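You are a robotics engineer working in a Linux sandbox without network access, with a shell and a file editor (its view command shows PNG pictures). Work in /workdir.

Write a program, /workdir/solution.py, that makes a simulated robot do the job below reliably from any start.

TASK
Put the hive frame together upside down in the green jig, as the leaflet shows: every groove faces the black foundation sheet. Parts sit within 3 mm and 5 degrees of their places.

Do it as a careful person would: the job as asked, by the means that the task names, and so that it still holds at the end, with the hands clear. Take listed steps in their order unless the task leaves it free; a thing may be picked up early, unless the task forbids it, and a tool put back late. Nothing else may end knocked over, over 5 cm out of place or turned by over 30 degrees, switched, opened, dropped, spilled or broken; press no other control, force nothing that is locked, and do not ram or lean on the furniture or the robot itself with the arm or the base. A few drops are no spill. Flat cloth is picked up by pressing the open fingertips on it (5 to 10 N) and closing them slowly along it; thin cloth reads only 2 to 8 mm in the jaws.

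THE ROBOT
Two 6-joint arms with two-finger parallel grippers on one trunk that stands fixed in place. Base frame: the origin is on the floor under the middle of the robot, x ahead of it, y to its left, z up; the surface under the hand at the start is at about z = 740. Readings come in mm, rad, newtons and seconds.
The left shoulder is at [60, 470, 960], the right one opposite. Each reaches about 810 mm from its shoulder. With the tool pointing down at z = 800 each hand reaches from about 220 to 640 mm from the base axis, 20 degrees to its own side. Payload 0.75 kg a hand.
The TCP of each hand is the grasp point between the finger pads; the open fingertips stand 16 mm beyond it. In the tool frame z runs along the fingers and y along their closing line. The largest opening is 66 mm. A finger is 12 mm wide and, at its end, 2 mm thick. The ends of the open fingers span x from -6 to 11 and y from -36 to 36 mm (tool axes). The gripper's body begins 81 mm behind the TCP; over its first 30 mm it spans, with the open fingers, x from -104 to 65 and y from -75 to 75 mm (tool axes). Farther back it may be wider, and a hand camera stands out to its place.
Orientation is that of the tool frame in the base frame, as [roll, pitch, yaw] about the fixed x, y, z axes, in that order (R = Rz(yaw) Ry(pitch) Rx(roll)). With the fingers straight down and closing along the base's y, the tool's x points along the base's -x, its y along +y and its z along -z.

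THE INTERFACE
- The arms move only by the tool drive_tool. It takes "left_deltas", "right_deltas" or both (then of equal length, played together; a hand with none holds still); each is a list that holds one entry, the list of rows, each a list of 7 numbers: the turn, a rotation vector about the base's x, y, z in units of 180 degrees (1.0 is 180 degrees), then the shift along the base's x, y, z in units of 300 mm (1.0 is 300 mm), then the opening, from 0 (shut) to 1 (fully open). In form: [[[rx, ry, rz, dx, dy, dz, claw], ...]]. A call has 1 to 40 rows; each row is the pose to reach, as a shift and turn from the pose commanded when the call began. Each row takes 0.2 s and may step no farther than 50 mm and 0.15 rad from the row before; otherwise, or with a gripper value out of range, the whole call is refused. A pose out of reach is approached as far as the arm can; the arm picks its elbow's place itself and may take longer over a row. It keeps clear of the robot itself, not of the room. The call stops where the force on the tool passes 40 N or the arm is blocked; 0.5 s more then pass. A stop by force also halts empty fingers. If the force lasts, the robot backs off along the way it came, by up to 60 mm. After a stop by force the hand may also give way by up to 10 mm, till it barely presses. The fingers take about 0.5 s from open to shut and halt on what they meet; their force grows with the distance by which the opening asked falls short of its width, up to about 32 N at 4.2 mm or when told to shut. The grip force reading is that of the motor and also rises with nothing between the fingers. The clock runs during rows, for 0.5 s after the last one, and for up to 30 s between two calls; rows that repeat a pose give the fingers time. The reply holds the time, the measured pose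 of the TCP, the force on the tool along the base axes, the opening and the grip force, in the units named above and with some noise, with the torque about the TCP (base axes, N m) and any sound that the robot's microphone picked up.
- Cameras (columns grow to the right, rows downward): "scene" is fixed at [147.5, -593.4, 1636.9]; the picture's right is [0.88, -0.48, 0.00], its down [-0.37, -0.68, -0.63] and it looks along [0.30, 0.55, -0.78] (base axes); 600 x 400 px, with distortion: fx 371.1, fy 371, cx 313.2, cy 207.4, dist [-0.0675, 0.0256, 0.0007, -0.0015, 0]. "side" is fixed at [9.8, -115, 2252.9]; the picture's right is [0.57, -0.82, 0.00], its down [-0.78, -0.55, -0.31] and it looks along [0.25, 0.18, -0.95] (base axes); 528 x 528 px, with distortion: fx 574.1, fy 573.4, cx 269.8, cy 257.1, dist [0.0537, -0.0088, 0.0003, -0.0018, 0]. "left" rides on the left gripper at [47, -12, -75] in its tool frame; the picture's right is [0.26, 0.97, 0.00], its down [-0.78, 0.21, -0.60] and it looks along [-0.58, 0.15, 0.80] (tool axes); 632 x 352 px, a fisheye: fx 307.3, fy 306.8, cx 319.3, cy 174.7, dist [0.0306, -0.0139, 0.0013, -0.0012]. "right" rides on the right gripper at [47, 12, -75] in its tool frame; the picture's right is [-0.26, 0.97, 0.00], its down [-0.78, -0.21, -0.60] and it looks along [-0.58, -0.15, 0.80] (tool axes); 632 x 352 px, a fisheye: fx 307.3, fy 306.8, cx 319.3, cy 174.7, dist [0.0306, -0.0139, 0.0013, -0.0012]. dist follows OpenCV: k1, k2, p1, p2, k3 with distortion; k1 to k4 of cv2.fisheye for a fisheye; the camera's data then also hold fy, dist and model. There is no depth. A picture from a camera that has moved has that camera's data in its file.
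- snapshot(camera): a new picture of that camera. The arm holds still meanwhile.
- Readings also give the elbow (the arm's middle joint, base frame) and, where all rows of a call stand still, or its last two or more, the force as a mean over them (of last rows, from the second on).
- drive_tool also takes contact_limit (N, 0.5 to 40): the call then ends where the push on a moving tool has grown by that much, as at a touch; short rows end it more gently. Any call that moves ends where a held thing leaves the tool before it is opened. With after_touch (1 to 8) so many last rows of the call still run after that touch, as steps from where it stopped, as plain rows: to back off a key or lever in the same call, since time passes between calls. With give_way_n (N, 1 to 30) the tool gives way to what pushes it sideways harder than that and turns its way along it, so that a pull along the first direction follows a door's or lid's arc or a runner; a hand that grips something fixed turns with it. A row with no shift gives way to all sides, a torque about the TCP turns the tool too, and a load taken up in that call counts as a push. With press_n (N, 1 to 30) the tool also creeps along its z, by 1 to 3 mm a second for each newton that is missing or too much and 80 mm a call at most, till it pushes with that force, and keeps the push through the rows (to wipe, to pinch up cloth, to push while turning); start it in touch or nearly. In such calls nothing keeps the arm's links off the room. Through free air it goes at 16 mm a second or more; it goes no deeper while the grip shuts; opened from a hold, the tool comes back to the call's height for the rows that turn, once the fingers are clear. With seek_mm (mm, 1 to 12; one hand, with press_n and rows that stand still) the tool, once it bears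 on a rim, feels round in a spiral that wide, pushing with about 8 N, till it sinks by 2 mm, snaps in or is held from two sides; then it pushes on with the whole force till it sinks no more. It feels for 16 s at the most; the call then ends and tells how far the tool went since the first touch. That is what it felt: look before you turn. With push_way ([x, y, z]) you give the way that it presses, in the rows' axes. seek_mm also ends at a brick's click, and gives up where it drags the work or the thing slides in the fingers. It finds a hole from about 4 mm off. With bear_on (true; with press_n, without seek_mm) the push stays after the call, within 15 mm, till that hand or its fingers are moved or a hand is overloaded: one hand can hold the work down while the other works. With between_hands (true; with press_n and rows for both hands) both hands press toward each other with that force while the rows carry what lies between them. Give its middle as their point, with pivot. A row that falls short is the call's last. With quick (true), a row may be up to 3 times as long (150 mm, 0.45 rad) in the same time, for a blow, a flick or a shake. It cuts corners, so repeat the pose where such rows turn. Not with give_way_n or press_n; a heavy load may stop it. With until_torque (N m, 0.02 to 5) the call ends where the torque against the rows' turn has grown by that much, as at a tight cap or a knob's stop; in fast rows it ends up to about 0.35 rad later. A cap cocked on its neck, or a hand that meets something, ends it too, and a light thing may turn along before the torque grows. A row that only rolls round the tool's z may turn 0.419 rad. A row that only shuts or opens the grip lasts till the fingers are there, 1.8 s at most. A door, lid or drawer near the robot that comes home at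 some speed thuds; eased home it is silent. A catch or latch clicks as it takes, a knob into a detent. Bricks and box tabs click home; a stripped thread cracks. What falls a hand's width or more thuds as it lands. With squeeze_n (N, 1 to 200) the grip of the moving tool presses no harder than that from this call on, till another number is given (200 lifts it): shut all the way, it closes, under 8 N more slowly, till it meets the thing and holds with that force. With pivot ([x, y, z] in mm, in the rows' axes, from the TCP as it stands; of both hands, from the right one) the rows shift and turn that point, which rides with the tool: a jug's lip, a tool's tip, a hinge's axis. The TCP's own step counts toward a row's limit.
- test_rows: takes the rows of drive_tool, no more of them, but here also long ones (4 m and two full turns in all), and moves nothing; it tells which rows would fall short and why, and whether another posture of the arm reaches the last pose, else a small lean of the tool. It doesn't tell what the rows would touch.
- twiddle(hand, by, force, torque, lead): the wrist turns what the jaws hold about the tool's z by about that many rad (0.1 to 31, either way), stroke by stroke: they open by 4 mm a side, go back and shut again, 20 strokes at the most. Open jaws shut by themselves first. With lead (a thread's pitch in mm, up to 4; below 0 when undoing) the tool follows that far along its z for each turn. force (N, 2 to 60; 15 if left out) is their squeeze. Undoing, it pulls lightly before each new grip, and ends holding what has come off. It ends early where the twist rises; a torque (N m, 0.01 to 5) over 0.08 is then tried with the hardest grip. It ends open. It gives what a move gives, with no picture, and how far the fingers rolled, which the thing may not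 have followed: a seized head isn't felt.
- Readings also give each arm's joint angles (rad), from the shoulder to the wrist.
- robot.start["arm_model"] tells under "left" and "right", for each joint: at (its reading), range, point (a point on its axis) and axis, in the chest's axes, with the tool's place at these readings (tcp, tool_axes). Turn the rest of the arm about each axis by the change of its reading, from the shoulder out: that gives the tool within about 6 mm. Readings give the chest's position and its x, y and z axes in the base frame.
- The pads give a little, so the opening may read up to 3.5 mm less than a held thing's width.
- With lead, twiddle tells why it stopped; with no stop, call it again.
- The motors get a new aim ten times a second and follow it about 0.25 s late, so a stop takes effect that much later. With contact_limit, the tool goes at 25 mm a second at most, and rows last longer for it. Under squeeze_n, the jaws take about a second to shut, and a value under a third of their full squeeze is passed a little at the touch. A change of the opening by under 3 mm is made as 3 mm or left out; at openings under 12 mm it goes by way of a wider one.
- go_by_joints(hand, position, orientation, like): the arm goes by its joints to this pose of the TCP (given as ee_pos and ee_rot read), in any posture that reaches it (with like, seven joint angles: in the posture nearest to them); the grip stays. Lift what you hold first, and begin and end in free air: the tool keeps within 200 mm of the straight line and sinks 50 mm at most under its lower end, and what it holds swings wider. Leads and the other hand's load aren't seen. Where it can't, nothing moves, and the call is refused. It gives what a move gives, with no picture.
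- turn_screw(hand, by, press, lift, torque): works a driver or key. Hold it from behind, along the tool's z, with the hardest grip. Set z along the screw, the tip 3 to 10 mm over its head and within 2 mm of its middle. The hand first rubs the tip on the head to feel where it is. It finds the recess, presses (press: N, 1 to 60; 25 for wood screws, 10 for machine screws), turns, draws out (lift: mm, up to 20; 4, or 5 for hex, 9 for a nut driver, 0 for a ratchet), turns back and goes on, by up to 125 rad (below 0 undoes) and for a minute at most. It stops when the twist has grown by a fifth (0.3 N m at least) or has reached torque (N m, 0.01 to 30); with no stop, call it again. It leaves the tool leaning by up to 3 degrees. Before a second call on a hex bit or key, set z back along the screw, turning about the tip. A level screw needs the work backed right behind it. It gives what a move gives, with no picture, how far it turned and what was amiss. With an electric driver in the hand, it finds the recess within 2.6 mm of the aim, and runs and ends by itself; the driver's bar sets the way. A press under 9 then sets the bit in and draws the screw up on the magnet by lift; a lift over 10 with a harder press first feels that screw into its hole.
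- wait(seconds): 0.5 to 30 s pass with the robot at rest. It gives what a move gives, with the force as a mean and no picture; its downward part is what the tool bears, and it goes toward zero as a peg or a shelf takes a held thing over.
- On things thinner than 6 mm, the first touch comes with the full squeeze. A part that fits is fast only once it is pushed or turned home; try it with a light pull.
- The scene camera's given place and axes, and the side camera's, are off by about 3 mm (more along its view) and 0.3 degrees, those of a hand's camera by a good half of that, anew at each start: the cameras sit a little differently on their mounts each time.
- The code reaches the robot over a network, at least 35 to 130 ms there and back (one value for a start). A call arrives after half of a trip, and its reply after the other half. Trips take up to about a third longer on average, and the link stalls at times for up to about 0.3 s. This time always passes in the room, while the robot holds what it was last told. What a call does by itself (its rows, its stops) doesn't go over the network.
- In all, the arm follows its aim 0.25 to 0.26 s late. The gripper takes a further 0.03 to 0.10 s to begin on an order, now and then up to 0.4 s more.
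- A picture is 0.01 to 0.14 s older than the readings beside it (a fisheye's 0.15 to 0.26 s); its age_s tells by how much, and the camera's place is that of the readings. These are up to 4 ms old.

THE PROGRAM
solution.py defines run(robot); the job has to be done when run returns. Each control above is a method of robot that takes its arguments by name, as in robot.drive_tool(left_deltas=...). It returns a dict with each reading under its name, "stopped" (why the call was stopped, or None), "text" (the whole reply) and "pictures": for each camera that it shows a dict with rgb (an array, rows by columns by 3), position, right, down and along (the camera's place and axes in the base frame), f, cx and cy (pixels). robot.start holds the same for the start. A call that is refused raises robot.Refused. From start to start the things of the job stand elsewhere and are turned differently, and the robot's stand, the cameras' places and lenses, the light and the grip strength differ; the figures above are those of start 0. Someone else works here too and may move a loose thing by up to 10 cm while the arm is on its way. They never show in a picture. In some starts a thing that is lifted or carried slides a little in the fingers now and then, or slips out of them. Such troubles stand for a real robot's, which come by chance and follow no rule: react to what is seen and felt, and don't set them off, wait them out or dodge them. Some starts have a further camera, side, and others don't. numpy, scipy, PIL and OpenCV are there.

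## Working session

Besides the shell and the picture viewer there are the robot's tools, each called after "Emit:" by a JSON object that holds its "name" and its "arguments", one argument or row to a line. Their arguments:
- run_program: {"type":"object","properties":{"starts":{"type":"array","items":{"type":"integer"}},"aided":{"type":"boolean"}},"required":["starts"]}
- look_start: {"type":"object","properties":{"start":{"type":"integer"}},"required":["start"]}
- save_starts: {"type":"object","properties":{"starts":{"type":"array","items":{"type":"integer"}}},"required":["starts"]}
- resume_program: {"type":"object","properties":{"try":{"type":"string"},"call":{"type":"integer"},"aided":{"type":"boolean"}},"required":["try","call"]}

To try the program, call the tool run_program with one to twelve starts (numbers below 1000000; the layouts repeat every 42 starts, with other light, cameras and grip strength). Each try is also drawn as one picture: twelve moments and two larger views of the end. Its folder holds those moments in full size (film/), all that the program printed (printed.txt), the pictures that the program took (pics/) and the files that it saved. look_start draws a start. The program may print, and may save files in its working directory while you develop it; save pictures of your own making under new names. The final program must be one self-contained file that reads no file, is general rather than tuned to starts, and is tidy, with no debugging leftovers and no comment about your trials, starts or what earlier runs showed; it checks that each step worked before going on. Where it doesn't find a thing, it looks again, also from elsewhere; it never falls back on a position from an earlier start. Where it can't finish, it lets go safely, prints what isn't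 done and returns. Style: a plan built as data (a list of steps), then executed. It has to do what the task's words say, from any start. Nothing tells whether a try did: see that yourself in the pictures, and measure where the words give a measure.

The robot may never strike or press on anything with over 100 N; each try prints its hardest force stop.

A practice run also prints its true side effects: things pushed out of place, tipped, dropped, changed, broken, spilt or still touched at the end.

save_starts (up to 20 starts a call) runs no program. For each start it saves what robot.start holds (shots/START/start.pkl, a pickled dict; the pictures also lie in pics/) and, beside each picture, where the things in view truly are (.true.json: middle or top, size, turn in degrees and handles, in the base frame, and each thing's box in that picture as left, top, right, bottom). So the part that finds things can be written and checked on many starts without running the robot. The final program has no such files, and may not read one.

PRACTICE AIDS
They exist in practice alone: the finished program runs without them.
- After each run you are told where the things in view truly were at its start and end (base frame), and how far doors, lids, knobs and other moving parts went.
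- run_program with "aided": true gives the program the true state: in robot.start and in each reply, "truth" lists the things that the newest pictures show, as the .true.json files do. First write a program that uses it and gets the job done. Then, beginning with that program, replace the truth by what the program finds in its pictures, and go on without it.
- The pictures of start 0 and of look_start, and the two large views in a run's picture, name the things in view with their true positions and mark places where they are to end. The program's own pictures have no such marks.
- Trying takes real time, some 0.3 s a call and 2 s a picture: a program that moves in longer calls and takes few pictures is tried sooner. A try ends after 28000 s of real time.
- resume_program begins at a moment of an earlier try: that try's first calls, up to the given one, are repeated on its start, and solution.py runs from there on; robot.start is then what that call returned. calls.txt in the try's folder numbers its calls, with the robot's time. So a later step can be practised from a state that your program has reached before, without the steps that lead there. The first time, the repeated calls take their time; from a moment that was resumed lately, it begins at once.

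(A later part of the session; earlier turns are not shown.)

Emit:
{"name": "run_program", "arguments": {
  "starts": [5,7,1,2,3,4]
}}

```text
start 5: the program ran to its end; ended at 930 s after 413 calls; force stops 0; side effects: none; picture: runs/018_start5/film.png
truly, at the start (base frame, mm): frame top bar middle [443.0, -287.0, 769.0], turned -92.0 degrees; frame end bar middle [429.0, 266.0, 829.0], turned -60.0 degrees; frame end bar middle [478.0, 179.0, 829.0], turned -60.0 degrees; foundation sheet middle [510.0, 255.0, 820.0], turned -60.0 degrees; frame bottom bar middle [503.0, -288.0, 765.0], turned -92.0 degrees; bar rest middle [473.0, -287.0, 750.0], turned -92.0 degrees; frame parts rack middle [480.0, 238.0, 761.0], turned -60.0 degrees
truly, at the end (base frame, mm): frame top bar middle [590.0, -20.0, 764.0], turned -90.0 degrees; frame end bar middle [591.0, 78.0, 834.0], turned 0.0 degrees; frame end bar middle [590.0, -118.0, 835.0], turned 180.0 degrees; foundation sheet middle [590.0, -20.0, 837.0], turned -90.0 degrees; frame bottom bar middle [591.0, -20.0, 909.0], turned -90.0 degrees; bar rest middle [473.0, -287.0, 750.0], turned -92.0 degrees; frame parts rack middle [479.0, 237.0, 761.0], turned -60.0 degrees
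0
[ 892.7 c404]   watch left bottom bar 0.5 3
[ 901.4 c406]       #113 left jig: True n333 m0.89 f0.97 s0 moved [-0.2 -0.2  0. ] 
[ 901.4 c406]       #113 left top bar: True n102 m0.76 f1.00 s0 moved [-0.2  0.   0. ] g33.2
[ 901.4 c406]       #113 left end bar A: True n71 m0.97 f1.00 s0 moved [-0.1 -0.1  0.2] g18.7
[ 901.4 c406]       #113 left end bar B: True n51 m0.81 f0.98 s0 moved [ 0.1  0.  -0. ] g16.0
[ 901.4 c406]       #113 left sheet: None n53 m0.26 f0.30 s1 | n44 m0.29 f0.31 s1 moved [0. 0. 0.] 
[ 901.4 c406]       #113 left bottom bar: True n126 m0.89 f1.00 s0 moved [0.  0.3 0. ] g15.0
[ 914.1 c409]       #114 left jig: True n212 m0.88 f0.97 s0 moved [ 0.2  0.  -0.1] 
[ 914.1 c409]       #114 left top bar: True n22 m1.00 f1.00 s0 moved [-0.  -0.2 -0. ] g33.2
[ 914.1 c409]       #114 left end bar A: True n98 m0.95 f0.99 s1 moved [ 0.1 -0.1 -0. ] g18.7
[ 914.1 c409]       #114 left end bar B: True n79 m0.97 f1.00 s1 moved [ 0.2 -0.  -0.3] g16.0
[ 914.1 c409]       #114 left sheet: True n70 m0.98 f1.00 s1 moved [ 0.2  0.4 -0.4] 
[ 914.1 c409]       #114 left bottom bar: True n153 m0.85 f1.00 s2 moved [0.4 0.2 0.3] g16.0
[ 917.9 c411]       #115 left jig: True n181 m0.84 f0.95 s0 moved [ 0.1  0.  -0. ] 
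[ 917.9 c411]       #115 left top bar: True n66 m0.99 f1.00 s1 moved [0.1 0.  0. ] g33.2
[ 917.9 c411]       #115 left end bar A: True n91 m0.98 f0.99 s1 moved [ 0.  -0.1  0.1] g18.7
[ 917.9 c411]       #115 left end bar B: True n68 m0.94 f1.00 s1 moved [ 0.1 -0.1 -0.1] g16.0
[ 917.9 c411]       #115 left sheet: True n38 m0.97 f1.00 s0 moved [ 0.1  0.  -0.1] 
[ 917.9 c411]       #115 left bottom bar: True n152 m0.72 f1.00 s0 moved [0.1 0.1 0. ] g17.0
[ 917.9 c411]     watch -> True (4.1s cpu)
[ 917.9 c411] seated? bottom bar True [-0.3  0.3 -0.3] 0.2 deg
[ 917.9 c411] park left
[ 925.9 c412] park right
The frame is together.
END jig [590.3 -25.2 773.7] [ 0.  -0.  19.7]
END leaflet [ 780.7 -101.4  871.7] [ -74.7 -190.8  118.1]
END rest [ 470.2 -292.4  749.9] [-268.1  118.    -4.1]
END top bar [590.6 -25.4 764. ] [-0.2 -0.3 10. ]
END bottom bar [590.9 -25.1 907.9] [  0.2  -0.3 153.9]
END rack [481.6 233.3 760.3] [257.6 110.7   5.9]
END end bar A [592.4  72.9 832.7] [98.2 -1.2 78.7]
END end bar B [ 589.9 -123.8  833.1] [-98.6  -0.2  79.2]
END sheet [592.7 -26.8 837. ] [-1.6 -2.2 83.1]
END left [-0.32 -0.05 -0.17  2.11 -1.23 -2.17] [ 0.    0.04  0.11  0.15 -0.04  0.  ]
END right [-0.06  0.41 -0.32 -1.27  1.26 -2.26] [ 0.   -0.    0.02 -0.02 -0.16  0.  ]

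start 7: the program ran to its end; ended at 788 s after 372 calls; force stops 0; side effects: none; picture: runs/018_start7/film.png
truly, at the start (base frame, mm): frame top bar middle [509.0, -272.0, 769.0], turned -75.0 degrees; frame end bar middle [505.0, 410.0, 829.0], turned -99.0 degrees; frame end bar middle [490.0, 312.0, 829.0], turned -99.0 degrees; foundation sheet middle [562.0, 351.0, 820.0], turned -99.0 degrees; frame bottom bar middle [567.0, -256.0, 765.0], turned -75.0 degrees; bar rest middle [538.0, -264.0, 750.0], turned -75.0 degrees; frame parts rack middle [527.0, 356.0, 761.0], turned -99.0 degrees
truly, at the end (base frame, mm): frame top bar middle [541.0, 80.0, 764.0], turned -90.0 degrees; frame end bar middle [541.0, 179.0, 834.0], turned 0.0 degrees; frame end bar middle [540.0, -18.0, 834.0], turned 180.0 degrees; foundation sheet middle [540.0, 81.0, 837.0], turned -90.0 degrees; frame bottom bar middle [541.0, 80.0, 909.0], turned -90.0 degrees; frame parts rack middle [532.0, 357.0, 761.0], turned -96.0 degrees; queen cell cup middle [510.0, -495.0, 769.0], turned -90.0 degrees; bar rest middle [537.0, -264.0, 750.0], turned -75.0 degrees; queen cell cup middle [510.0, -545.0, 769.0], turned -90.0 degrees; queen cell cup middle [570.0, -520.0, 769.0], turned -90.0 degrees
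 n22 m0.57 f1.00 s1 moved [-0.2  0.7 -0.2] g19.0
[ 757.2 c364]     #98 left end bar B: None n17 m0.37 f0.99 s0 | n17 m0.49 f1.00 s0 moved [0. 0. 0.] g17.8
[ 757.2 c364]     #98 left bottom bar: True n54 m0.99 f1.00 s0 moved [-0.7  0.1 -0. ] g17.0
[ 757.2 c364]   watch right bottom bar 0.5 3
[ 765.3 c366]       #99 right jig: True n63 m0.87 f0.96 s0 moved [0.  0.2 0.1] 
[ 765.3 c366]       #99 right top bar: True n95 m1.00 f1.00 s1 moved [-0.3  0.1  0.1] g41.0
[ 765.3 c366]       #99 right end bar A: True n86 m0.85 f0.93 s1 moved [-0.2 -0.   0.1] g19.0
[ 765.3 c366]       #99 right end bar B: True n64 m0.95 f1.00 s0 moved [-0.2 -0.   0.1] g18.8
[ 765.3 c366]       #99 right bottom bar: True n124 m0.90 f1.00 s1 moved [ 0.2 -0.2  0.1] g18.0
[ 774.6 c368]       #100 right jig: True n317 m0.88 f0.96 s0 moved [-0.1 -0.  -0. ] 
[ 774.6 c368]       #100 right top bar: True n154 m0.80 f0.94 s1 moved [ 0.3 -0.  -0. ] g41.0
[ 774.6 c368]       #100 right end bar A: True n52 m0.65 f0.99 s0 | n52 m0.62 f0.99 s0 moved [0.  0.1 0.1] g19.0
[ 774.6 c368]       #100 right end bar B: True n48 m0.84 f1.00 s0 moved [ 0.2 -0.2  0.2] g19.8
[ 774.6 c368]       #100 right bottom bar: True n72 m0.97 f1.00 s1 moved [-0.2 -0.1 -0.1] g19.0
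[ 779.2 c370]       #101 right jig: True n237 m0.89 f0.97 s0 moved [ 0.1  0.2 -0. ] 
[ 779.2 c370]       #101 right top bar: True n133 m0.98 f0.99 s1 moved [ 0.2  0.1 -0. ] g41.0
[ 779.2 c370]       #101 right end bar A: True n76 m0.94 f0.99 s1 moved [0.1 0.1 0. ] g19.0
[ 779.2 c370]       #101 right end bar B: True n81 m0.88 f0.98 s1 moved [-0.   0.  -0.1] g19.8
[ 779.2 c370]       #101 right bottom bar: True n150 m0.85 f1.00 s0 moved [ 0.  0. -0.] g20.0
[ 779.2 c370]     watch -> True (3.6s cpu)
[ 779.2 c370] seated? bottom bar True [ 0.1 -0.4 -0.1] 0.4 deg
[ 779.2 c370] park left
[ 784.5 c371] park right
The frame is together.
END jig [538.2  85.2 773.9] [-0.   0.  19.8]
END leaflet [750.4 109.1 871.7] [  22.4 -212.1  118.1]
END rest [ 538.9 -260.5  750.1] [-345.6    1.5   -4.6]
END top bar [538.4  85.4 764.1] [ 0.3 -0.2 10. ]
END bottom bar [538.9  85.8 908.2] [  0.4  -0.4 154.1]
END rack [527.7 362.2 757.8] [277.1   8.7   4.2]
END end bar A [538.4 183.9 833.6] [98.7 -0.7 79.7]
END end bar B [539.  -12.3 833.9] [-97.6  -0.   79.6]
END sheet [538.7  84.9 836.3] [-0.4 -0.3 82.2]
END left [ 0.89  0.59 -0.51 -4.35  1.44 -3.24] [ 0.   -0.03  0.19  0.28  0.57  0.  ]
END right [ 0.1  -0.2   0.38  1.39 -1.01 -1.72] [ 0.    0.04 -0.2   0.32  0.08  0.  ]

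start 1: the program ran to its end; ended at 958 s after 428 calls; force stops 0; side effects: none; picture: runs/018_start1/film.png
truly, at the start (base frame, mm): frame top bar middle [391.0, -316.0, 769.0], turned -60.0 degrees; frame end bar middle [521.0, 271.0, 829.0], turned -60.0 degrees; frame end bar middle [571.0, 184.0, 829.0], turned -60.0 degrees; foundation sheet middle [602.0, 260.0, 820.0], turned -60.0 degrees; frame bottom bar middle [443.0, -286.0, 765.0], turned -60.0 degrees; bar rest middle [417.0, -301.0, 750.0], turned -60.0 degrees; hive frame leaflet middle [718.0, -173.0, 873.0], turned -93.0 degrees
truly, at the end (base frame, mm): frame top bar middle [540.0, -70.0, 764.0], turned -90.0 degrees; frame end bar middle [541.0, 28.0, 834.0], turned 0.0 degrees; frame end bar middle [539.0, -168.0, 835.0], turned 180.0 degrees; foundation sheet middle [540.0, -71.0, 837.0], turned -90.0 degrees; frame bottom bar middle [540.0, -71.0, 909.0], turned 90.0 degrees; bar rest middle [417.0, -301.0, 750.0], turned -60.0 degrees; frame parts rack middle [573.0, 243.0, 761.0], turned -60.0 degrees
118 right end bar B: True n32 m0.68 f0.97 s0 | n32 m0.67 f0.97 s0 moved [ 0.3 -0.3  0. ] g18.6
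[ 932.6 c420]     #118 right bottom bar: True n129 m1.00 f1.00 s0 moved [-0.1  0.2 -0. ] g20.9
[ 932.6 c420]   watch left bottom bar 0.5 3
[ 936.5 c422]       #119 left jig: True n192 m0.94 f0.98 s1 moved [-0.  -0.5 -0.1] 
[ 936.5 c422]       #119 left top bar: True n54 m0.83 f1.00 s0 moved [-0.  -0.2  0. ] g53.0
[ 936.5 c422]       #119 left end bar A: True n58 m0.88 f1.00 s1 moved [-0.8 -0.2 -0.2] g20.8
[ 936.5 c422]       #119 left end bar B: True n67 m0.88 f0.96 s0 moved [-0.  -0.1 -0. ] g18.6
[ 936.5 c422]       #119 left sheet: None n21 m0.45 f0.57 s0 moved [0. 0. 0.] 
[ 936.5 c422]       #119 left bottom bar: True n121 m0.97 f1.00 s1 moved [-0.3 -0.3 -0.2] g21.9
[ 941.7 c424]       #120 left jig: True n138 m0.90 f0.99 s0 moved [-0.1 -0.1  0. ] 
[ 941.7 c424]       #120 left top bar: True n51 m0.99 f1.00 s1 moved [-0.2 -0.1 -0. ] g53.0
[ 941.7 c424]       #120 left end bar A: True n85 m0.96 f0.99 s1 moved [0.1 0.1 0. ] g20.8
[ 941.7 c424]       #120 left end bar B: True n38 m0.89 f1.00 s0 moved [-0.2  0.1  0.1] g18.6
[ 941.7 c424]       #120 left bottom bar: True n155 m0.91 f1.00 s0 moved [-0.1 -0.  -0.1] g22.9
[ 944.6 c426]       #121 left jig: True n124 m0.84 f0.92 s0 moved [ 0.1  0.2 -0.1] 
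[ 944.6 c426]       #121 left top bar: True n101 m1.00 f1.00 s2 moved [-0.1 -0.1 -0. ] g53.0
[ 944.6 c426]       #121 left end bar A: True n97 m0.90 f0.98 s1 moved [0.  0.1 0. ] g20.8
[ 944.6 c426]       #121 left end bar B: True n50 m0.89 f1.00 s0 moved [ 0.  -0.1 -0.1] g18.6
[ 944.6 c426]       #121 left bottom bar: True n160 m0.91 f1.00 s0 moved [0.  0.1 0.1] g23.9
[ 944.6 c426]     watch -> True (3.8s cpu)
[ 944.6 c426] seated? bottom bar True [-0.2 -0.8  0.1] 0.3 deg
[ 944.6 c426] park left
[ 953.0 c427] park right
The frame is together.
END jig [541.6 -67.9 774.2] [ 0.  -0.  19.8]
END leaflet [ 701.4 -170.3  871.7] [-102.6 -159.2  117.9]
END rest [ 419.4 -299.9  749.6] [-231.7  122.7   -5. ]
END top bar [540.1 -68.1 766.3] [-0.2  1.4 11.8]
END bottom bar [541.4 -69.2 908.8] [ -1.1   0.6 154.4]
END rack [574.1 245.3 760.1] [313.2 -33.3   5.4]
END end bar A [542.3  30.2 834.4] [98.2 -0.8 79.9]
END end bar B [ 540.8 -166.3  834.2] [-98.3   1.2  79.8]
END sheet [541.6 -67.4 837.2] [ 0.6  0.1 82.7]
END left [ 0.93  0.04 -0.06 -2.8  -0.23 -1.03] [ 0.    0.05 -0.08  0.33  0.19  0.  ]
END right [ 0.83  0.72 -0.78 -1.89 -0.15 -0.46] [ 0.   -0.11  0.04  0.1   0.15  0.  ]

start 2: the program ran to its end; ended at 799 s after 377 calls; force stops 0; side effects: none; picture: runs/018_start2/film.png
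truly, at the start (base frame, mm): frame top bar middle [500.0, -321.0, 769.0], turned -118.0 degrees; frame end bar middle [440.0, 312.0, 829.0], turned -115.0 degrees; frame end bar middle [397.0, 222.0, 829.0], turned -115.0 degrees; foundation sheet middle [477.0, 239.0, 820.0], turned -115.0 degrees; frame bottom bar middle [554.0, -349.0, 765.0], turned -118.0 degrees; frame parts rack middle [445.0, 254.0, 761.0], turned -115.0 degrees; bar rest middle [527.0, -335.0, 750.0], turned -118.0 degrees
truly, at the end (base frame, mm): frame top bar middle [540.0, -70.0, 764.0], turned -90.0 degrees; frame end bar middle [541.0, 28.0, 834.0], turned 0.0 degrees; frame end bar middle [540.0, -168.0, 834.0], turned 180.0 degrees; foundation sheet middle [540.0, -69.0, 837.0], turned -90.0 degrees; frame bottom bar middle [540.0, -70.0, 909.0], turned -90.0 degrees; frame parts rack middle [445.0, 254.0, 761.0], turned -115.0 degrees; bar rest middle [527.0, -335.0, 750.0], turned -118.0 degrees
 s1 moved [ 0.5  0.1 -0. ] 
[ 776.6 c369]     #99 right top bar: True n148 m1.00 f1.00 s6 moved [-1.1  0.2 -0.1] g33.6
[ 776.6 c369]     #99 right end bar B: True n38 m0.67 f0.95 s0 | n34 m0.77 f0.96 s0 moved [0.  0.5 0.1] g16.8
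[ 776.6 c369]     #99 right bottom bar: True n67 m0.99 f1.00 s0 moved [ 0.3  0.4 -0.3] g15.0
[ 776.6 c369]   watch left bottom bar 0.5 3
[ 782.7 c371]       #100 left jig: True n179 m0.89 f0.99 s1 moved [-0.2 -0.1  0.1] 
[ 782.7 c371]       #100 left top bar: True n54 m0.97 f1.00 s2 moved [ 0.  -0.4 -0. ] g33.6
[ 782.7 c371]       #100 left end bar A: True n81 m0.86 f1.00 s1 moved [-0.1 -0.2  0. ] g17.0
[ 782.7 c371]       #100 left end bar B: True n58 m0.91 f1.00 s1 moved [-0.1 -0.2 -0.1] g16.8
[ 782.7 c371]       #100 left bottom bar: True n139 m0.97 f1.00 s1 moved [0.  0.4 0.5] g16.0
[ 787.0 c373]       #101 left jig: True n199 m0.79 f0.94 s0 moved [-0.1  0.  -0.1] 
[ 787.0 c373]       #101 left top bar: True n60 m0.96 f0.99 s0 moved [0. 0. 0.] g33.6
[ 787.0 c373]       #101 left end bar A: True n85 m0.93 f1.00 s1 moved [0.1 0.1 0.1] g17.9
[ 787.0 c373]       #101 left bottom bar: None n40 m0.45 f1.00 s0 | n57 m0.39 f0.95 s5 | n58 m0.55 f1.00 s7 moved [0. 0. 0.] g16.0
[ 790.2 c375]       #102 left jig: True n233 m0.82 f0.98 s0 moved [ 0.3 -0.   0. ] 
[ 790.2 c375]       #102 left top bar: True n128 m0.98 f1.00 s1 moved [0.2 0.  0.1] g33.6
[ 790.2 c375]       #102 left end bar A: True n96 m0.93 f1.00 s0 moved [ 0.  -0.  -0.1] g17.9
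[ 790.2 c375]       #102 left end bar B: True n93 m0.70 f0.89 s0 | n80 m0.80 f0.97 s0 moved [0.1 0.4 0.3] g16.8
[ 790.2 c375]       #102 left bottom bar: True n134 m0.91 f1.00 s1 moved [-0.1  0.  -0.1] g17.0
[ 790.2 c375]     watch -> True (3.6s cpu)
[ 790.2 c375] seated? bottom bar True [-0.1  0.1 -0.4] 0.4 deg
[ 790.2 c375] park left
[ 794.4 c376] park right
The frame is together.
END jig [539.4 -66.1 774. ] [ 0.   0.  19.7]
END leaflet [ 726.4 -153.4  871.7] [ -88.5 -186.2  117.8]
END rest [ 527.6 -330.7  750.1] [-264.5   13.4   -4.3]
END top bar [539.1 -66.3 764.5] [-0.2  0.3 10.3]
END bottom bar [540.  -66.3 908.1] [ -0.2  -0.2 153.9]
END rack [442.5 257.9 760.1] [324.6  94.8   5.7]
END end bar A [539.8  31.9 833.5] [98.  -0.8 79.2]
END end bar B [ 540.1 -165.1  834. ] [-99.1   0.   79.7]
END sheet [540.  -67.3 836. ] [-1.2 -0.4 81.8]
END left [ 0.47  0.04 -0.17 -2.48  1.17 -2.04] [0.   0.04 0.23 0.2  0.09 0.  ]
END right [ 0.09  0.11  0.17  1.   -0.87 -1.76] [ 0.   -0.07 -0.01  0.22  0.23  0.  ]

start 3: the program ran to its end; ended at 817 s after 354 calls; force stops 0; side effects: none; picture: runs/018_start3/film.png
truly, at the start (base frame, mm): frame top bar middle [536.0, -249.0, 769.0], turned -125.0 degrees; frame end bar middle [452.0, 331.0, 829.0], turned -80.0 degrees; frame end bar middle [469.0, 232.0, 829.0], turned -80.0 degrees; foundation sheet middle [525.0, 293.0, 820.0], turned -80.0 degrees; frame bottom bar middle [585.0, -283.0, 765.0], turned -125.0 degrees; frame parts rack middle [490.0, 287.0, 761.0], turned -80.0 degrees; bar rest middle [561.0, -266.0, 750.0], turned -125.0 degrees; hive frame leaflet middle [704.0, 95.0, 873.0], turned -93.0 degrees
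truly, at the end (base frame, mm): frame top bar middle [540.0, 30.0, 764.0], turned -90.0 degrees; frame end bar middle [541.0, 128.0, 834.0], turned 0.0 degrees; frame end bar middle [540.0, -68.0, 834.0], turned 179.0 degrees; foundation sheet middle [540.0, 31.0, 837.0], turned -90.0 degrees; frame bottom bar middle [540.0, 31.0, 909.0], turned -90.0 degrees; frame parts rack middle [491.0, 287.0, 761.0], turned -80.0 degrees; bar rest middle [561.0, -266.0, 750.0], turned -125.0 degrees; queen cell cup middle [510.0, -545.0, 769.0], turned -90.0 degrees
78.9 c342]   let_go right 24.5
[ 783.2 c345]     #94 right end bar A: True n30 m0.81 f1.00 s0 moved [-0.3  0.   0. ] g24.0
[ 783.2 c345]     #94 right bottom bar: True n90 m0.91 f1.00 s0 moved [0.6 0.  0.8] g12.0
[ 783.2 c345]   watch left bottom bar 0.5 3
[ 786.9 c347]       #95 left jig: True n142 m0.83 f0.96 s0 moved [0.2 0.3 0.2] 
[ 786.9 c347]       #95 left top bar: False n74 m0.32 f0.51 s0 | n73 m0.31 f0.51 s0 moved [0. 0. 0.] g36.2
[ 786.9 c347]       #95 left end bar A: True n69 m0.97 f1.00 s0 moved [ 0.   0.1 -0.1] g25.0
[ 786.9 c347]       #95 left end bar B: True n70 m0.61 f0.77 s0 | n52 m0.82 f0.98 s0 moved [0.1 0.1 0.1] g16.0
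[ 786.9 c347]       #95 left bottom bar: True n122 m1.00 f1.00 s2 moved [-0.1 -0.3 -0.1] g13.0
[ 798.1 c350]       #96 left jig: True n207 m0.83 f0.99 s1 moved [0.4 0.1 0.1] 
[ 798.1 c350]       #96 left top bar: True n72 m0.93 f0.97 s0 moved [-0.2  0.4  0.3] g36.2
[ 798.1 c350]       #96 left end bar A: True n94 m0.83 f1.00 s1 moved [-0.2  0.2  0. ] g26.0
[ 798.1 c350]       #96 left end bar B: True n84 m0.86 f0.94 s1 moved [ 0.2 -0.2 -0.1] g16.0
[ 798.1 c350]       #96 left bottom bar: True n132 m0.88 f1.00 s1 moved [-0.  -0.1 -0. ] g14.0
[ 805.6 c352]       #97 left jig: True n197 m0.91 f0.98 s1 moved [ 0.5 -0.5 -0.2] 
[ 805.6 c352]       #97 left top bar: True n32 m0.98 f1.00 s0 moved [-0.1 -0.1  0. ] g36.2
[ 805.6 c352]       #97 left end bar A: True n89 m0.85 f1.00 s1 moved [ 0.1 -0.2  0.1] g26.0
[ 805.6 c352]       #97 left end bar B: True n59 m0.77 f1.00 s1 moved [ 0.7 -0.7 -0.4] g16.0
[ 805.6 c352]       #97 left bottom bar: True n147 m0.58 f1.00 s1 | n145 m0.56 f1.00 s0 | n145 m0.52 f1.00 s0 moved [0.2 0.1 0. ] g15.0
[ 805.6 c352]     watch -> True (4.0s cpu)
[ 805.6 c352] seated? bottom bar True [-0.4  1.  -0.1] 0.1 deg
[ 805.6 c352] park left
[ 813.4 c353] park right
The frame is together.
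END jig [542.9  28.2 773.9] [-0.   0.  19.8]
END leaflet [687.3  94.9 871.7] [  66.3 -144.4  118. ]
END rest [ 563.4 -266.7  749.7] [-294.9  -19.8   -4.4]
END top bar [543.   28.1 763.9] [-0.1 -0.2  9.8]
END bottom bar [543.3  29.  908.3] [  0.8  -0.  154.2]
END rack [492.7 284.8 760.3] [256.8  49.5   6.1]
END end bar A [543.8 126.4 833.9] [98.2 -1.1 79.8]
END end bar B [543.2 -70.2 833.4] [-98.4   0.1  79.3]
END sheet [543.3  28.3 836.5] [ 0.1 -0.3 82.4]
END left [-1.89 -0.19  0.07  5.11 -0.02 -0.63] [ 0.    0.11 -0.18 -0.58 -0.36  0.  ]
END right [ 0.35  0.07  0.32 -1.24 -1.53 -2.35] [ 0.   -0.07  0.07 -0.   -0.11  0.  ]

start 4: the program ran to its end; ended at 611 s after 297 calls; force stops 0; side effects: none; picture: runs/018_start4/film.png
truly, at the start (base frame, mm): frame top bar middle [571.0, -217.0, 769.0], turned -70.0 degrees; frame end bar middle [444.0, 425.0, 829.0], turned -109.0 degrees; frame end bar middle [411.0, 331.0, 829.0], turned -109.0 degrees; foundation sheet middle [489.0, 357.0, 820.0], turned -109.0 degrees; frame bottom bar middle [627.0, -197.0, 765.0], turned -70.0 degrees; frame parts rack middle [456.0, 368.0, 761.0], turned -109.0 degrees; bar rest middle [599.0, -207.0, 750.0], turned -70.0 degrees
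truly, at the end (base frame, mm): frame top bar middle [590.0, 130.0, 764.0], turned -90.0 degrees; frame end bar middle [590.0, 228.0, 834.0], turned -1.0 degrees; frame end bar middle [590.0, 32.0, 834.0], turned -179.0 degrees; foundation sheet middle [589.0, 130.0, 837.0], turned 90.0 degrees; frame bottom bar middle [627.0, -197.0, 765.0], turned -70.0 degrees; frame parts rack middle [457.0, 368.0, 761.0], turned -109.0 degrees; queen cell cup middle [560.0, -445.0, 769.0], turned -90.0 degrees; queen cell cup middle [560.0, -495.0, 769.0], turned -90.0 degrees; queen cell cup middle [620.0, -470.0, 769.0], turned -90.0 degrees; queen cell cup middle [560.0, -545.0, 769.0], turned -90.0 degrees
0.70 f0.77 s0 | n113 m0.70 f0.76 s0 | n111 m0.59 f0.72 s1 moved [-0.   0.   0.1] 
[ 593.1 c292]     inspect -> True (0.6s cpu)
[ 593.1 c292] choose_grasp bottom bar
bottom bar: the bottom bar can't be gripped where it is
[ 593.1 c292] locate bottom bar
[ 593.1 c292]   inspect right bottom bar
[ 593.1 c293]       #81 right jig: True n55 m0.98 f0.98 s0 moved [ 0.  0. -0.] 
[ 593.1 c293]       #81 right bottom bar: True n177 m1.00 f1.00 s0 moved [0. 0. 0.] g6.0
[ 593.1 c293]       #81 right rest: True n113 m0.75 f0.85 s0 moved [0.  0.  0.1] 
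[ 593.1 c293]     inspect -> True (0.4s cpu)
[ 593.1 c293] choose_grasp bottom bar
bottom bar: the bottom bar can't be gripped where it is
[ 593.1 c293] locate bottom bar
[ 593.1 c293]   inspect right bottom bar
[ 593.1 c294]       #82 right jig: True n55 m0.98 f0.98 s0 moved [0. 0. 0.] 
[ 593.1 c294]       #82 right bottom bar: True n176 m1.00 f1.00 s0 moved [0. 0. 0.] g7.0
[ 593.1 c294]       #82 right rest: True n113 m0.67 f0.72 s0 | n113 m0.67 f0.71 s0 | n110 m0.60 f0.67 s1 moved [0. 0. 0.] 
[ 593.1 c294]     inspect -> True (0.6s cpu)
[ 593.1 c294] choose_grasp bottom bar
bottom bar: the bottom bar can't be gripped where it is
[ 593.1 c294] locate bottom bar
[ 593.1 c294]   inspect right bottom bar
[ 593.1 c295]       #83 right jig: True n55 m0.98 f0.99 s0 moved [ 0.  0. -0.] 
[ 593.1 c295]       #83 right bottom bar: True n176 m1.00 f1.00 s0 moved [0. 0. 0.] g8.0
[ 593.1 c295]       #83 right rest: True n113 m0.69 f0.71 s0 | n110 m0.71 f0.70 s0 | n111 m0.58 f0.66 s1 moved [-0.  0.  0.] 
[ 593.1 c295]     inspect -> True (0.7s cpu)
[ 593.1 c295] choose_grasp bottom bar
bottom bar: the bottom bar can't be gripped where it is
[ 593.1 c295] give_up
[ 593.1 c295]   park left
[ 605.9 c296]   park right
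Stopped: the bottom bar is not in its seat. Not done: set the bottom bar on top; take the hands away.
END jig [599.  124.2 773.9] [ 0.  -0.  19.7]
END leaflet [842.8 125.6 871.7] [   4.  -243.7  117.9]
END rest [ 604.1 -212.4  749.7] [-336.7   -8.5   -3.6]
END top bar [598.4 122.7 764.2] [-1.5  0.5 10. ]
END bottom bar [ 632.8 -203.1  764.7] [-327.   -37.1   11.4]
END rack [468.3 362.7 760.3] [237.1 133.    5.4]
END end bar A [599.8 221.7 834. ] [97.6  0.2 79.6]
END end bar B [597.8  26.4 833.9] [-97.7   0.2  80. ]
END sheet [598.5 123.3 837.7] [-0.8  0.6 83.5]
END left [ 0.21 -0.08 -0.17  1.49 -3.48 -2.87] [0.   0.01 0.03 1.36 0.38 0.  ]
END right [-0.35  0.2  -0.53 -1.01 -0.78  1.55] [ 0.    0.05  0.34 -0.39 -0.03  0.  ]
```

View /workdir/runs/018_start5/film.png

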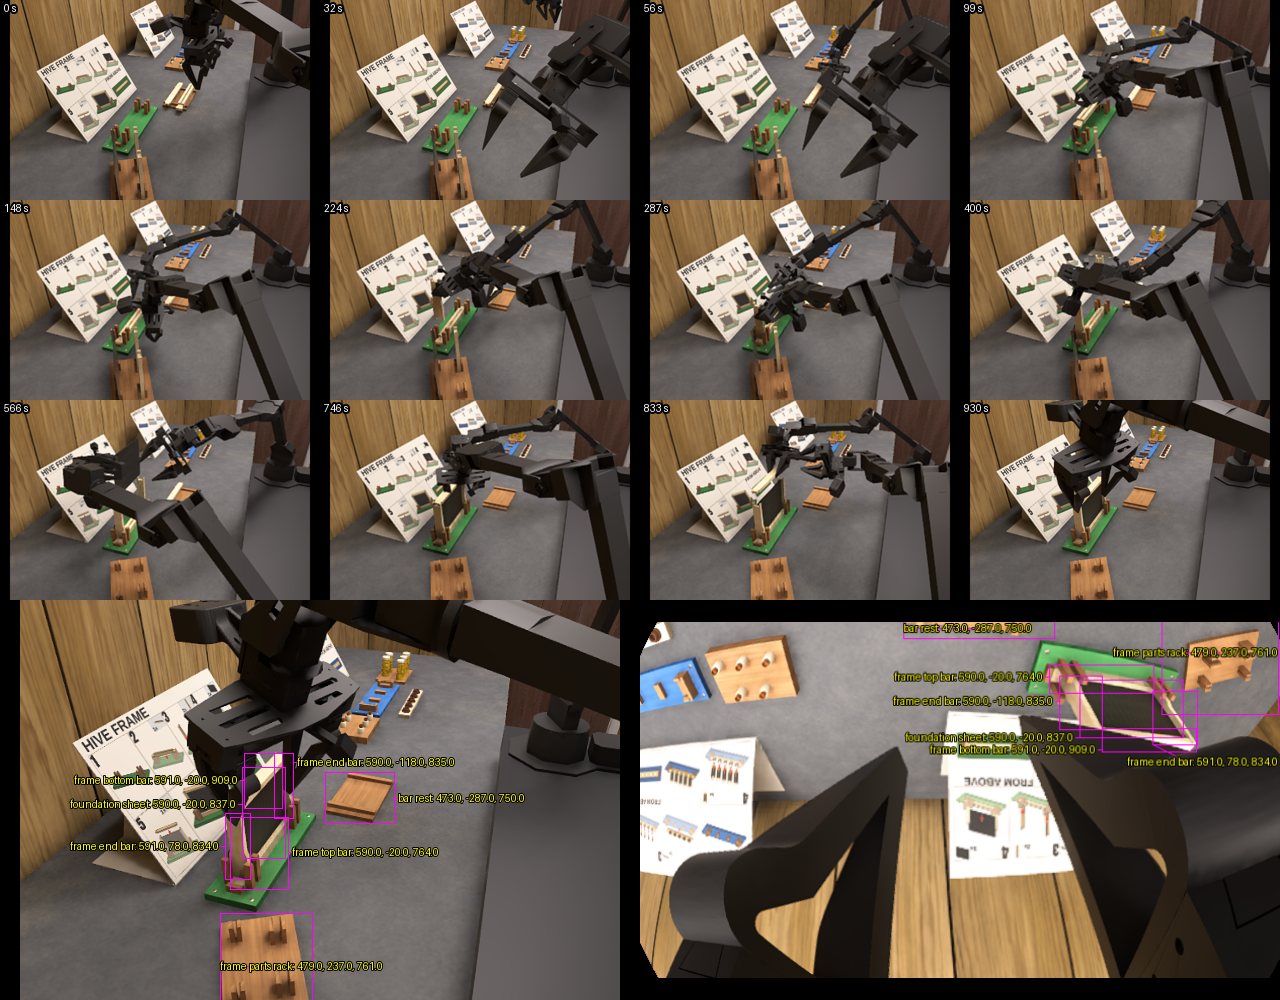

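```bash
cd /workdir; for s in 5 7 1 2 3 4; do echo "== $s"; grep -E "^[a-zA-Z]|\*\*|stir|creep .* False|lower [lr]|seated\?|rediscover" runs/018_start$s/printed.txt | grep -v ^END | sed -E 's/ +/ /g' | cut -c1-260; done
```

```text
== 5
[ 92.7 c47] lower right top bar Way(c=2.30 s=0 roll=-0.09 drop=26)
[ 148.2 c77] seated? top bar True [0.4 0. 0.5] 0.4 deg
[ 224.0 c107] lower left end bar A Way(c=0.00 s=0 roll=0.00 drop=0)
[ 278.5 c136] creep left False q3 1.09 turn [-0.1 -0.5 -0.1] (0.2 0.2 53) (-0.5 -0.1 47) (0.4 -0.2 42) (-0.3 -0.3 36) (-0.7 -0.3 31) (0.6 0.8 26) (-0.2 -0.3 20) (0.9 -0.5 15) (-0.4 0.7 9) (-0.1 -0.3 3) (0.5 -0.2 2) (0.5 -0.3 2) (0.5 -0.0 2) (0.7 0.1 2)
[ 305.2 c149] seated? end bar A True [ 0. -0.4 -0.3] 0.4 deg
[ 412.0 c197] lower right end bar B Way(c=0.00 s=0 roll=0.00 drop=0)
[ 481.1 c229] seated? end bar B True [-0.3 -0.2 -0.1] 2.4 deg
[ 560.4 c263] lower left sheet Way(c=1.88 s=0 roll=0.00 drop=36)
[ 649.2 c304] seated? sheet True [ 0.2 -0.3 -0.9] 0.1 deg
[ 717.7 c333] lower right bottom bar Way(c=0.76 s=0 roll=-0.09 drop=0)
[ 742.3 c347] creep right False q3 0.80 turn [ 1.2 -0.2 -0.4] (0.1 -0.2 10) (0.7 0.5 10) (0.2 0.7 8) (0.5 1.6 8) (0.1 0.9 8) (0.3 1.0 8)
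[ 755.7 c352] stir right
[ 768.5 c356] creep right False q3 0.85 turn [ 1.2 -0.7 -0.5] (1.0 0.5 6) (1.6 1.1 7) (1.1 1.2 7)
[ 787.9 c362] stir right
[ 800.5 c366] creep right False q3 0.83 turn [ 1.1 -0.1 -0.4] (1.1 0.7 7) (0.0 2.0 6) (0.1 1.7 6)
[ 808.7 c370] stir right
bottom bar: the bottom bar did not go in
[ 853.2 c383] lower right bottom bar Way(c=0.56 s=0 roll=0.00 drop=0)
[ 917.9 c411] seated? bottom bar True [-0.3 0.3 -0.3] 0.2 deg
The frame is together.
== 7
[ 139.1 c70] lower left top bar Way(c=0.42 s=0 roll=0.00 drop=6)
[ 190.9 c101] seated? top bar True [0.3 0.4 0.6] 0.5 deg
[ 258.1 c130] lower left end bar A Way(c=0.00 s=0 roll=0.00 drop=0)
[ 315.0 c161] seated? end bar A True [ 0.5 0.7 -0.9] 0.4 deg
[ 387.3 c189] lower left end bar B Way(c=0.64 s=0 roll=0.00 drop=0)
[ 437.5 c219] seated? end bar B True [-0.2 -0.1 0.6] 0.4 deg
[ 512.6 c247] lower left sheet Way(c=0.11 s=0 roll=0.00 drop=0)
[ 603.0 c294] seated? sheet True [-0.3 -0.8 -0.8] 0.3 deg
[ 718.3 c344] lower left bottom bar Way(c=0.00 s=0 roll=0.00 drop=0)
[ 779.2 c370] seated? bottom bar True [ 0.1 -0.4 -0.1] 0.4 deg
The frame is together.
== 1
[ 109.1 c49] lower right top bar Way(c=0.53 s=0 roll=0.00 drop=6)
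[ 155.6 c76] seated? top bar False [ 1. -16.9 6.1] 3.0 deg
[ 170.0 c80] seated? top bar False [ 1.3 -17.1 6.7] 3.6 deg
[ 243.8 c108] lower right top bar Way(c=0.45 s=0 roll=0.00 drop=6)
[ 304.7 c141] seated? top bar True [-0.4 -0.2 0.4] 0.4 deg
[ 364.6 c168] lower left end bar A Way(c=0.00 s=0 roll=0.00 drop=0)
[ 432.9 c201] seated? end bar A True [ 0.2 -0.3 0.3] 0.4 deg
[ 547.2 c252] lower right end bar B Way(c=0.00 s=0 roll=0.00 drop=0)
[ 597.6 c282] seated? end bar B True [-0.1 0.2 0.1] 0.7 deg
[ 672.2 c310] lower left sheet Way(c=1.54 s=0 roll=0.00 drop=36)
[ 772.5 c352] seated? sheet True [ 0.4 0.6 -0.3] 0.4 deg
[ 854.2 c383] lower right bottom bar Way(c=0.00 s=0 roll=0.00 drop=0)
[ 879.2 c397] creep right False q3 1.05 turn [ 1.2 -0.3 -0. ] (0.7 0.3 17) (-1.4 -1.1 10) (0.1 0.8 7) (-0.0 0.8 5) (0.6 1.2 5) (0.7 1.7 5) (0.6 0.8 5)
[ 890.0 c402] stir right
[ 902.3 c406] creep right False q3 1.02 turn [ 1. -0.5 -0. ] (-1.1 0.7 5) (0.9 1.8 5) (1.5 1.8 5)
[ 911.9 c411] stir right
[ 944.6 c426] seated? bottom bar True [-0.2 -0.8 0.1] 0.3 deg
The frame is together.
== 2
[ 99.2 c48] lower right top bar Way(c=0.24 s=0 roll=0.00 drop=6)
[ 163.2 c82] seated? top bar True [-0.1 -0.5 0.4] 0.4 deg
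[ 230.3 c111] lower left end bar A Way(c=0.00 s=0 roll=0.00 drop=0)
[ 265.7 c131] creep left False q3 1.18 turn [-0. -0.4 -0. ] (1.1 -1.7 60) (0.4 -1.0 55) (-0.1 0.4 50) (-1.2 -0.1 44) (-0.4 0.8 37) (1.2 0.1 32) (0.3 0.3 27) (-0.6 0.1 21) (0.1 0.3 14) (1.0 -0.4 10) (-1.2 0.4 1) (0.8 -0.4 1) (0.9 -0.5 1) (0.8 -0.2 1)
[ 284.2 c144] seated? end bar A True [ 0.2 0.2 -0.2] 0.2 deg
[ 394.0 c193] lower right end bar B Way(c=0.00 s=0 roll=0.00 drop=0)
[ 426.8 c213] creep right False q3 1.37 turn [ 0.4 -0.2 -0.1] (1.6 0.2 59) (0.1 0.2 53) (0.2 0.1 47) (-1.2 -0.3 40) (0.6 0.4 35) (-0.4 -0.0 28) (0.7 0.5 23) (-0.2 -0.4 18) (-0.4 -0.5 11) (0.6 -0.0 6) (-0.5 0.5 1) (0.2 0.6 1) (0.6 0.7 2) (0.5 0.7 1)
[ 450.1 c226] seated? end bar B True [0. 0.1 0.5] 0.4 deg
[ 571.1 c274] lower right sheet Way(c=0.50 s=0 roll=0.00 drop=12)
[ 665.1 c319] seated? sheet True [ 0.5 -1.5 -1.4] 0.4 deg
[ 737.9 c348] lower right bottom bar Way(c=0.06 s=0 roll=0.00 drop=0)
[ 790.2 c375] seated? bottom bar True [-0.1 0.1 -0.4] 0.4 deg
The frame is together.
== 3
[ 113.9 c51] lower right top bar Way(c=1.62 s=0 roll=-0.09 drop=26)
[ 171.0 c80] seated? top bar True [0.1 0.1 0.7] 1.1 deg
[ 237.8 c109] lower left end bar A Way(c=0.00 s=0 roll=0.00 drop=0)
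[ 301.0 c142] seated? end bar A True [-0.2 -0.2 0.3] 0.4 deg
[ 424.1 c193] lower right end bar B Way(c=0.00 s=0 roll=0.00 drop=0)
[ 484.8 c222] seated? end bar B True [ 0. -0.4 -0.5] 0.7 deg
[ 569.8 c251] lower left sheet Way(c=0.98 s=0 roll=0.00 drop=24)
[ 660.6 c294] seated? sheet True [-0.4 -0.1 -0.7] 0.2 deg
[ 737.6 c323] lower right bottom bar Way(c=0.36 s=0 roll=0.00 drop=0)
[ 805.6 c352] seated? bottom bar True [-0.4 1. -0.1] 0.1 deg
The frame is together.
== 4
[ 140.5 c71] lower left top bar Way(c=0.92 s=0 roll=0.00 drop=18)
[ 191.1 c101] seated? top bar True [-0.2 -0. 0.5] 0.7 deg
[ 250.0 c127] lower left end bar A Way(c=0.00 s=0 roll=0.00 drop=0)
[ 299.7 c154] seated? end bar A True [ 0.1 -0. -0.3] 0.2 deg
[ 367.2 c183] lower left end bar B Way(c=0.17 s=0 roll=0.00 drop=0)
[ 426.5 c217] seated? end bar B True [-0.2 0.6 -0.2] 0.3 deg
[ 493.1 c244] lower left sheet Way(c=1.54 s=0 roll=0.00 drop=24)
[ 589.9 c288] seated? sheet True [-0.4 -0.7 0.5] 0.2 deg
bottom bar: the bottom bar can't be gripped where it is
bottom bar: the bottom bar can't be gripped where it is
bottom bar: the bottom bar can't be gripped where it is
bottom bar: the bottom bar can't be gripped where it is
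bottom bar: the bottom bar can't be gripped where it is
bottom bar: the bottom bar can't be gripped where it is
Stopped: the bottom bar is not in its seat. Not done: set the bottom bar on top; take the hands away.
```

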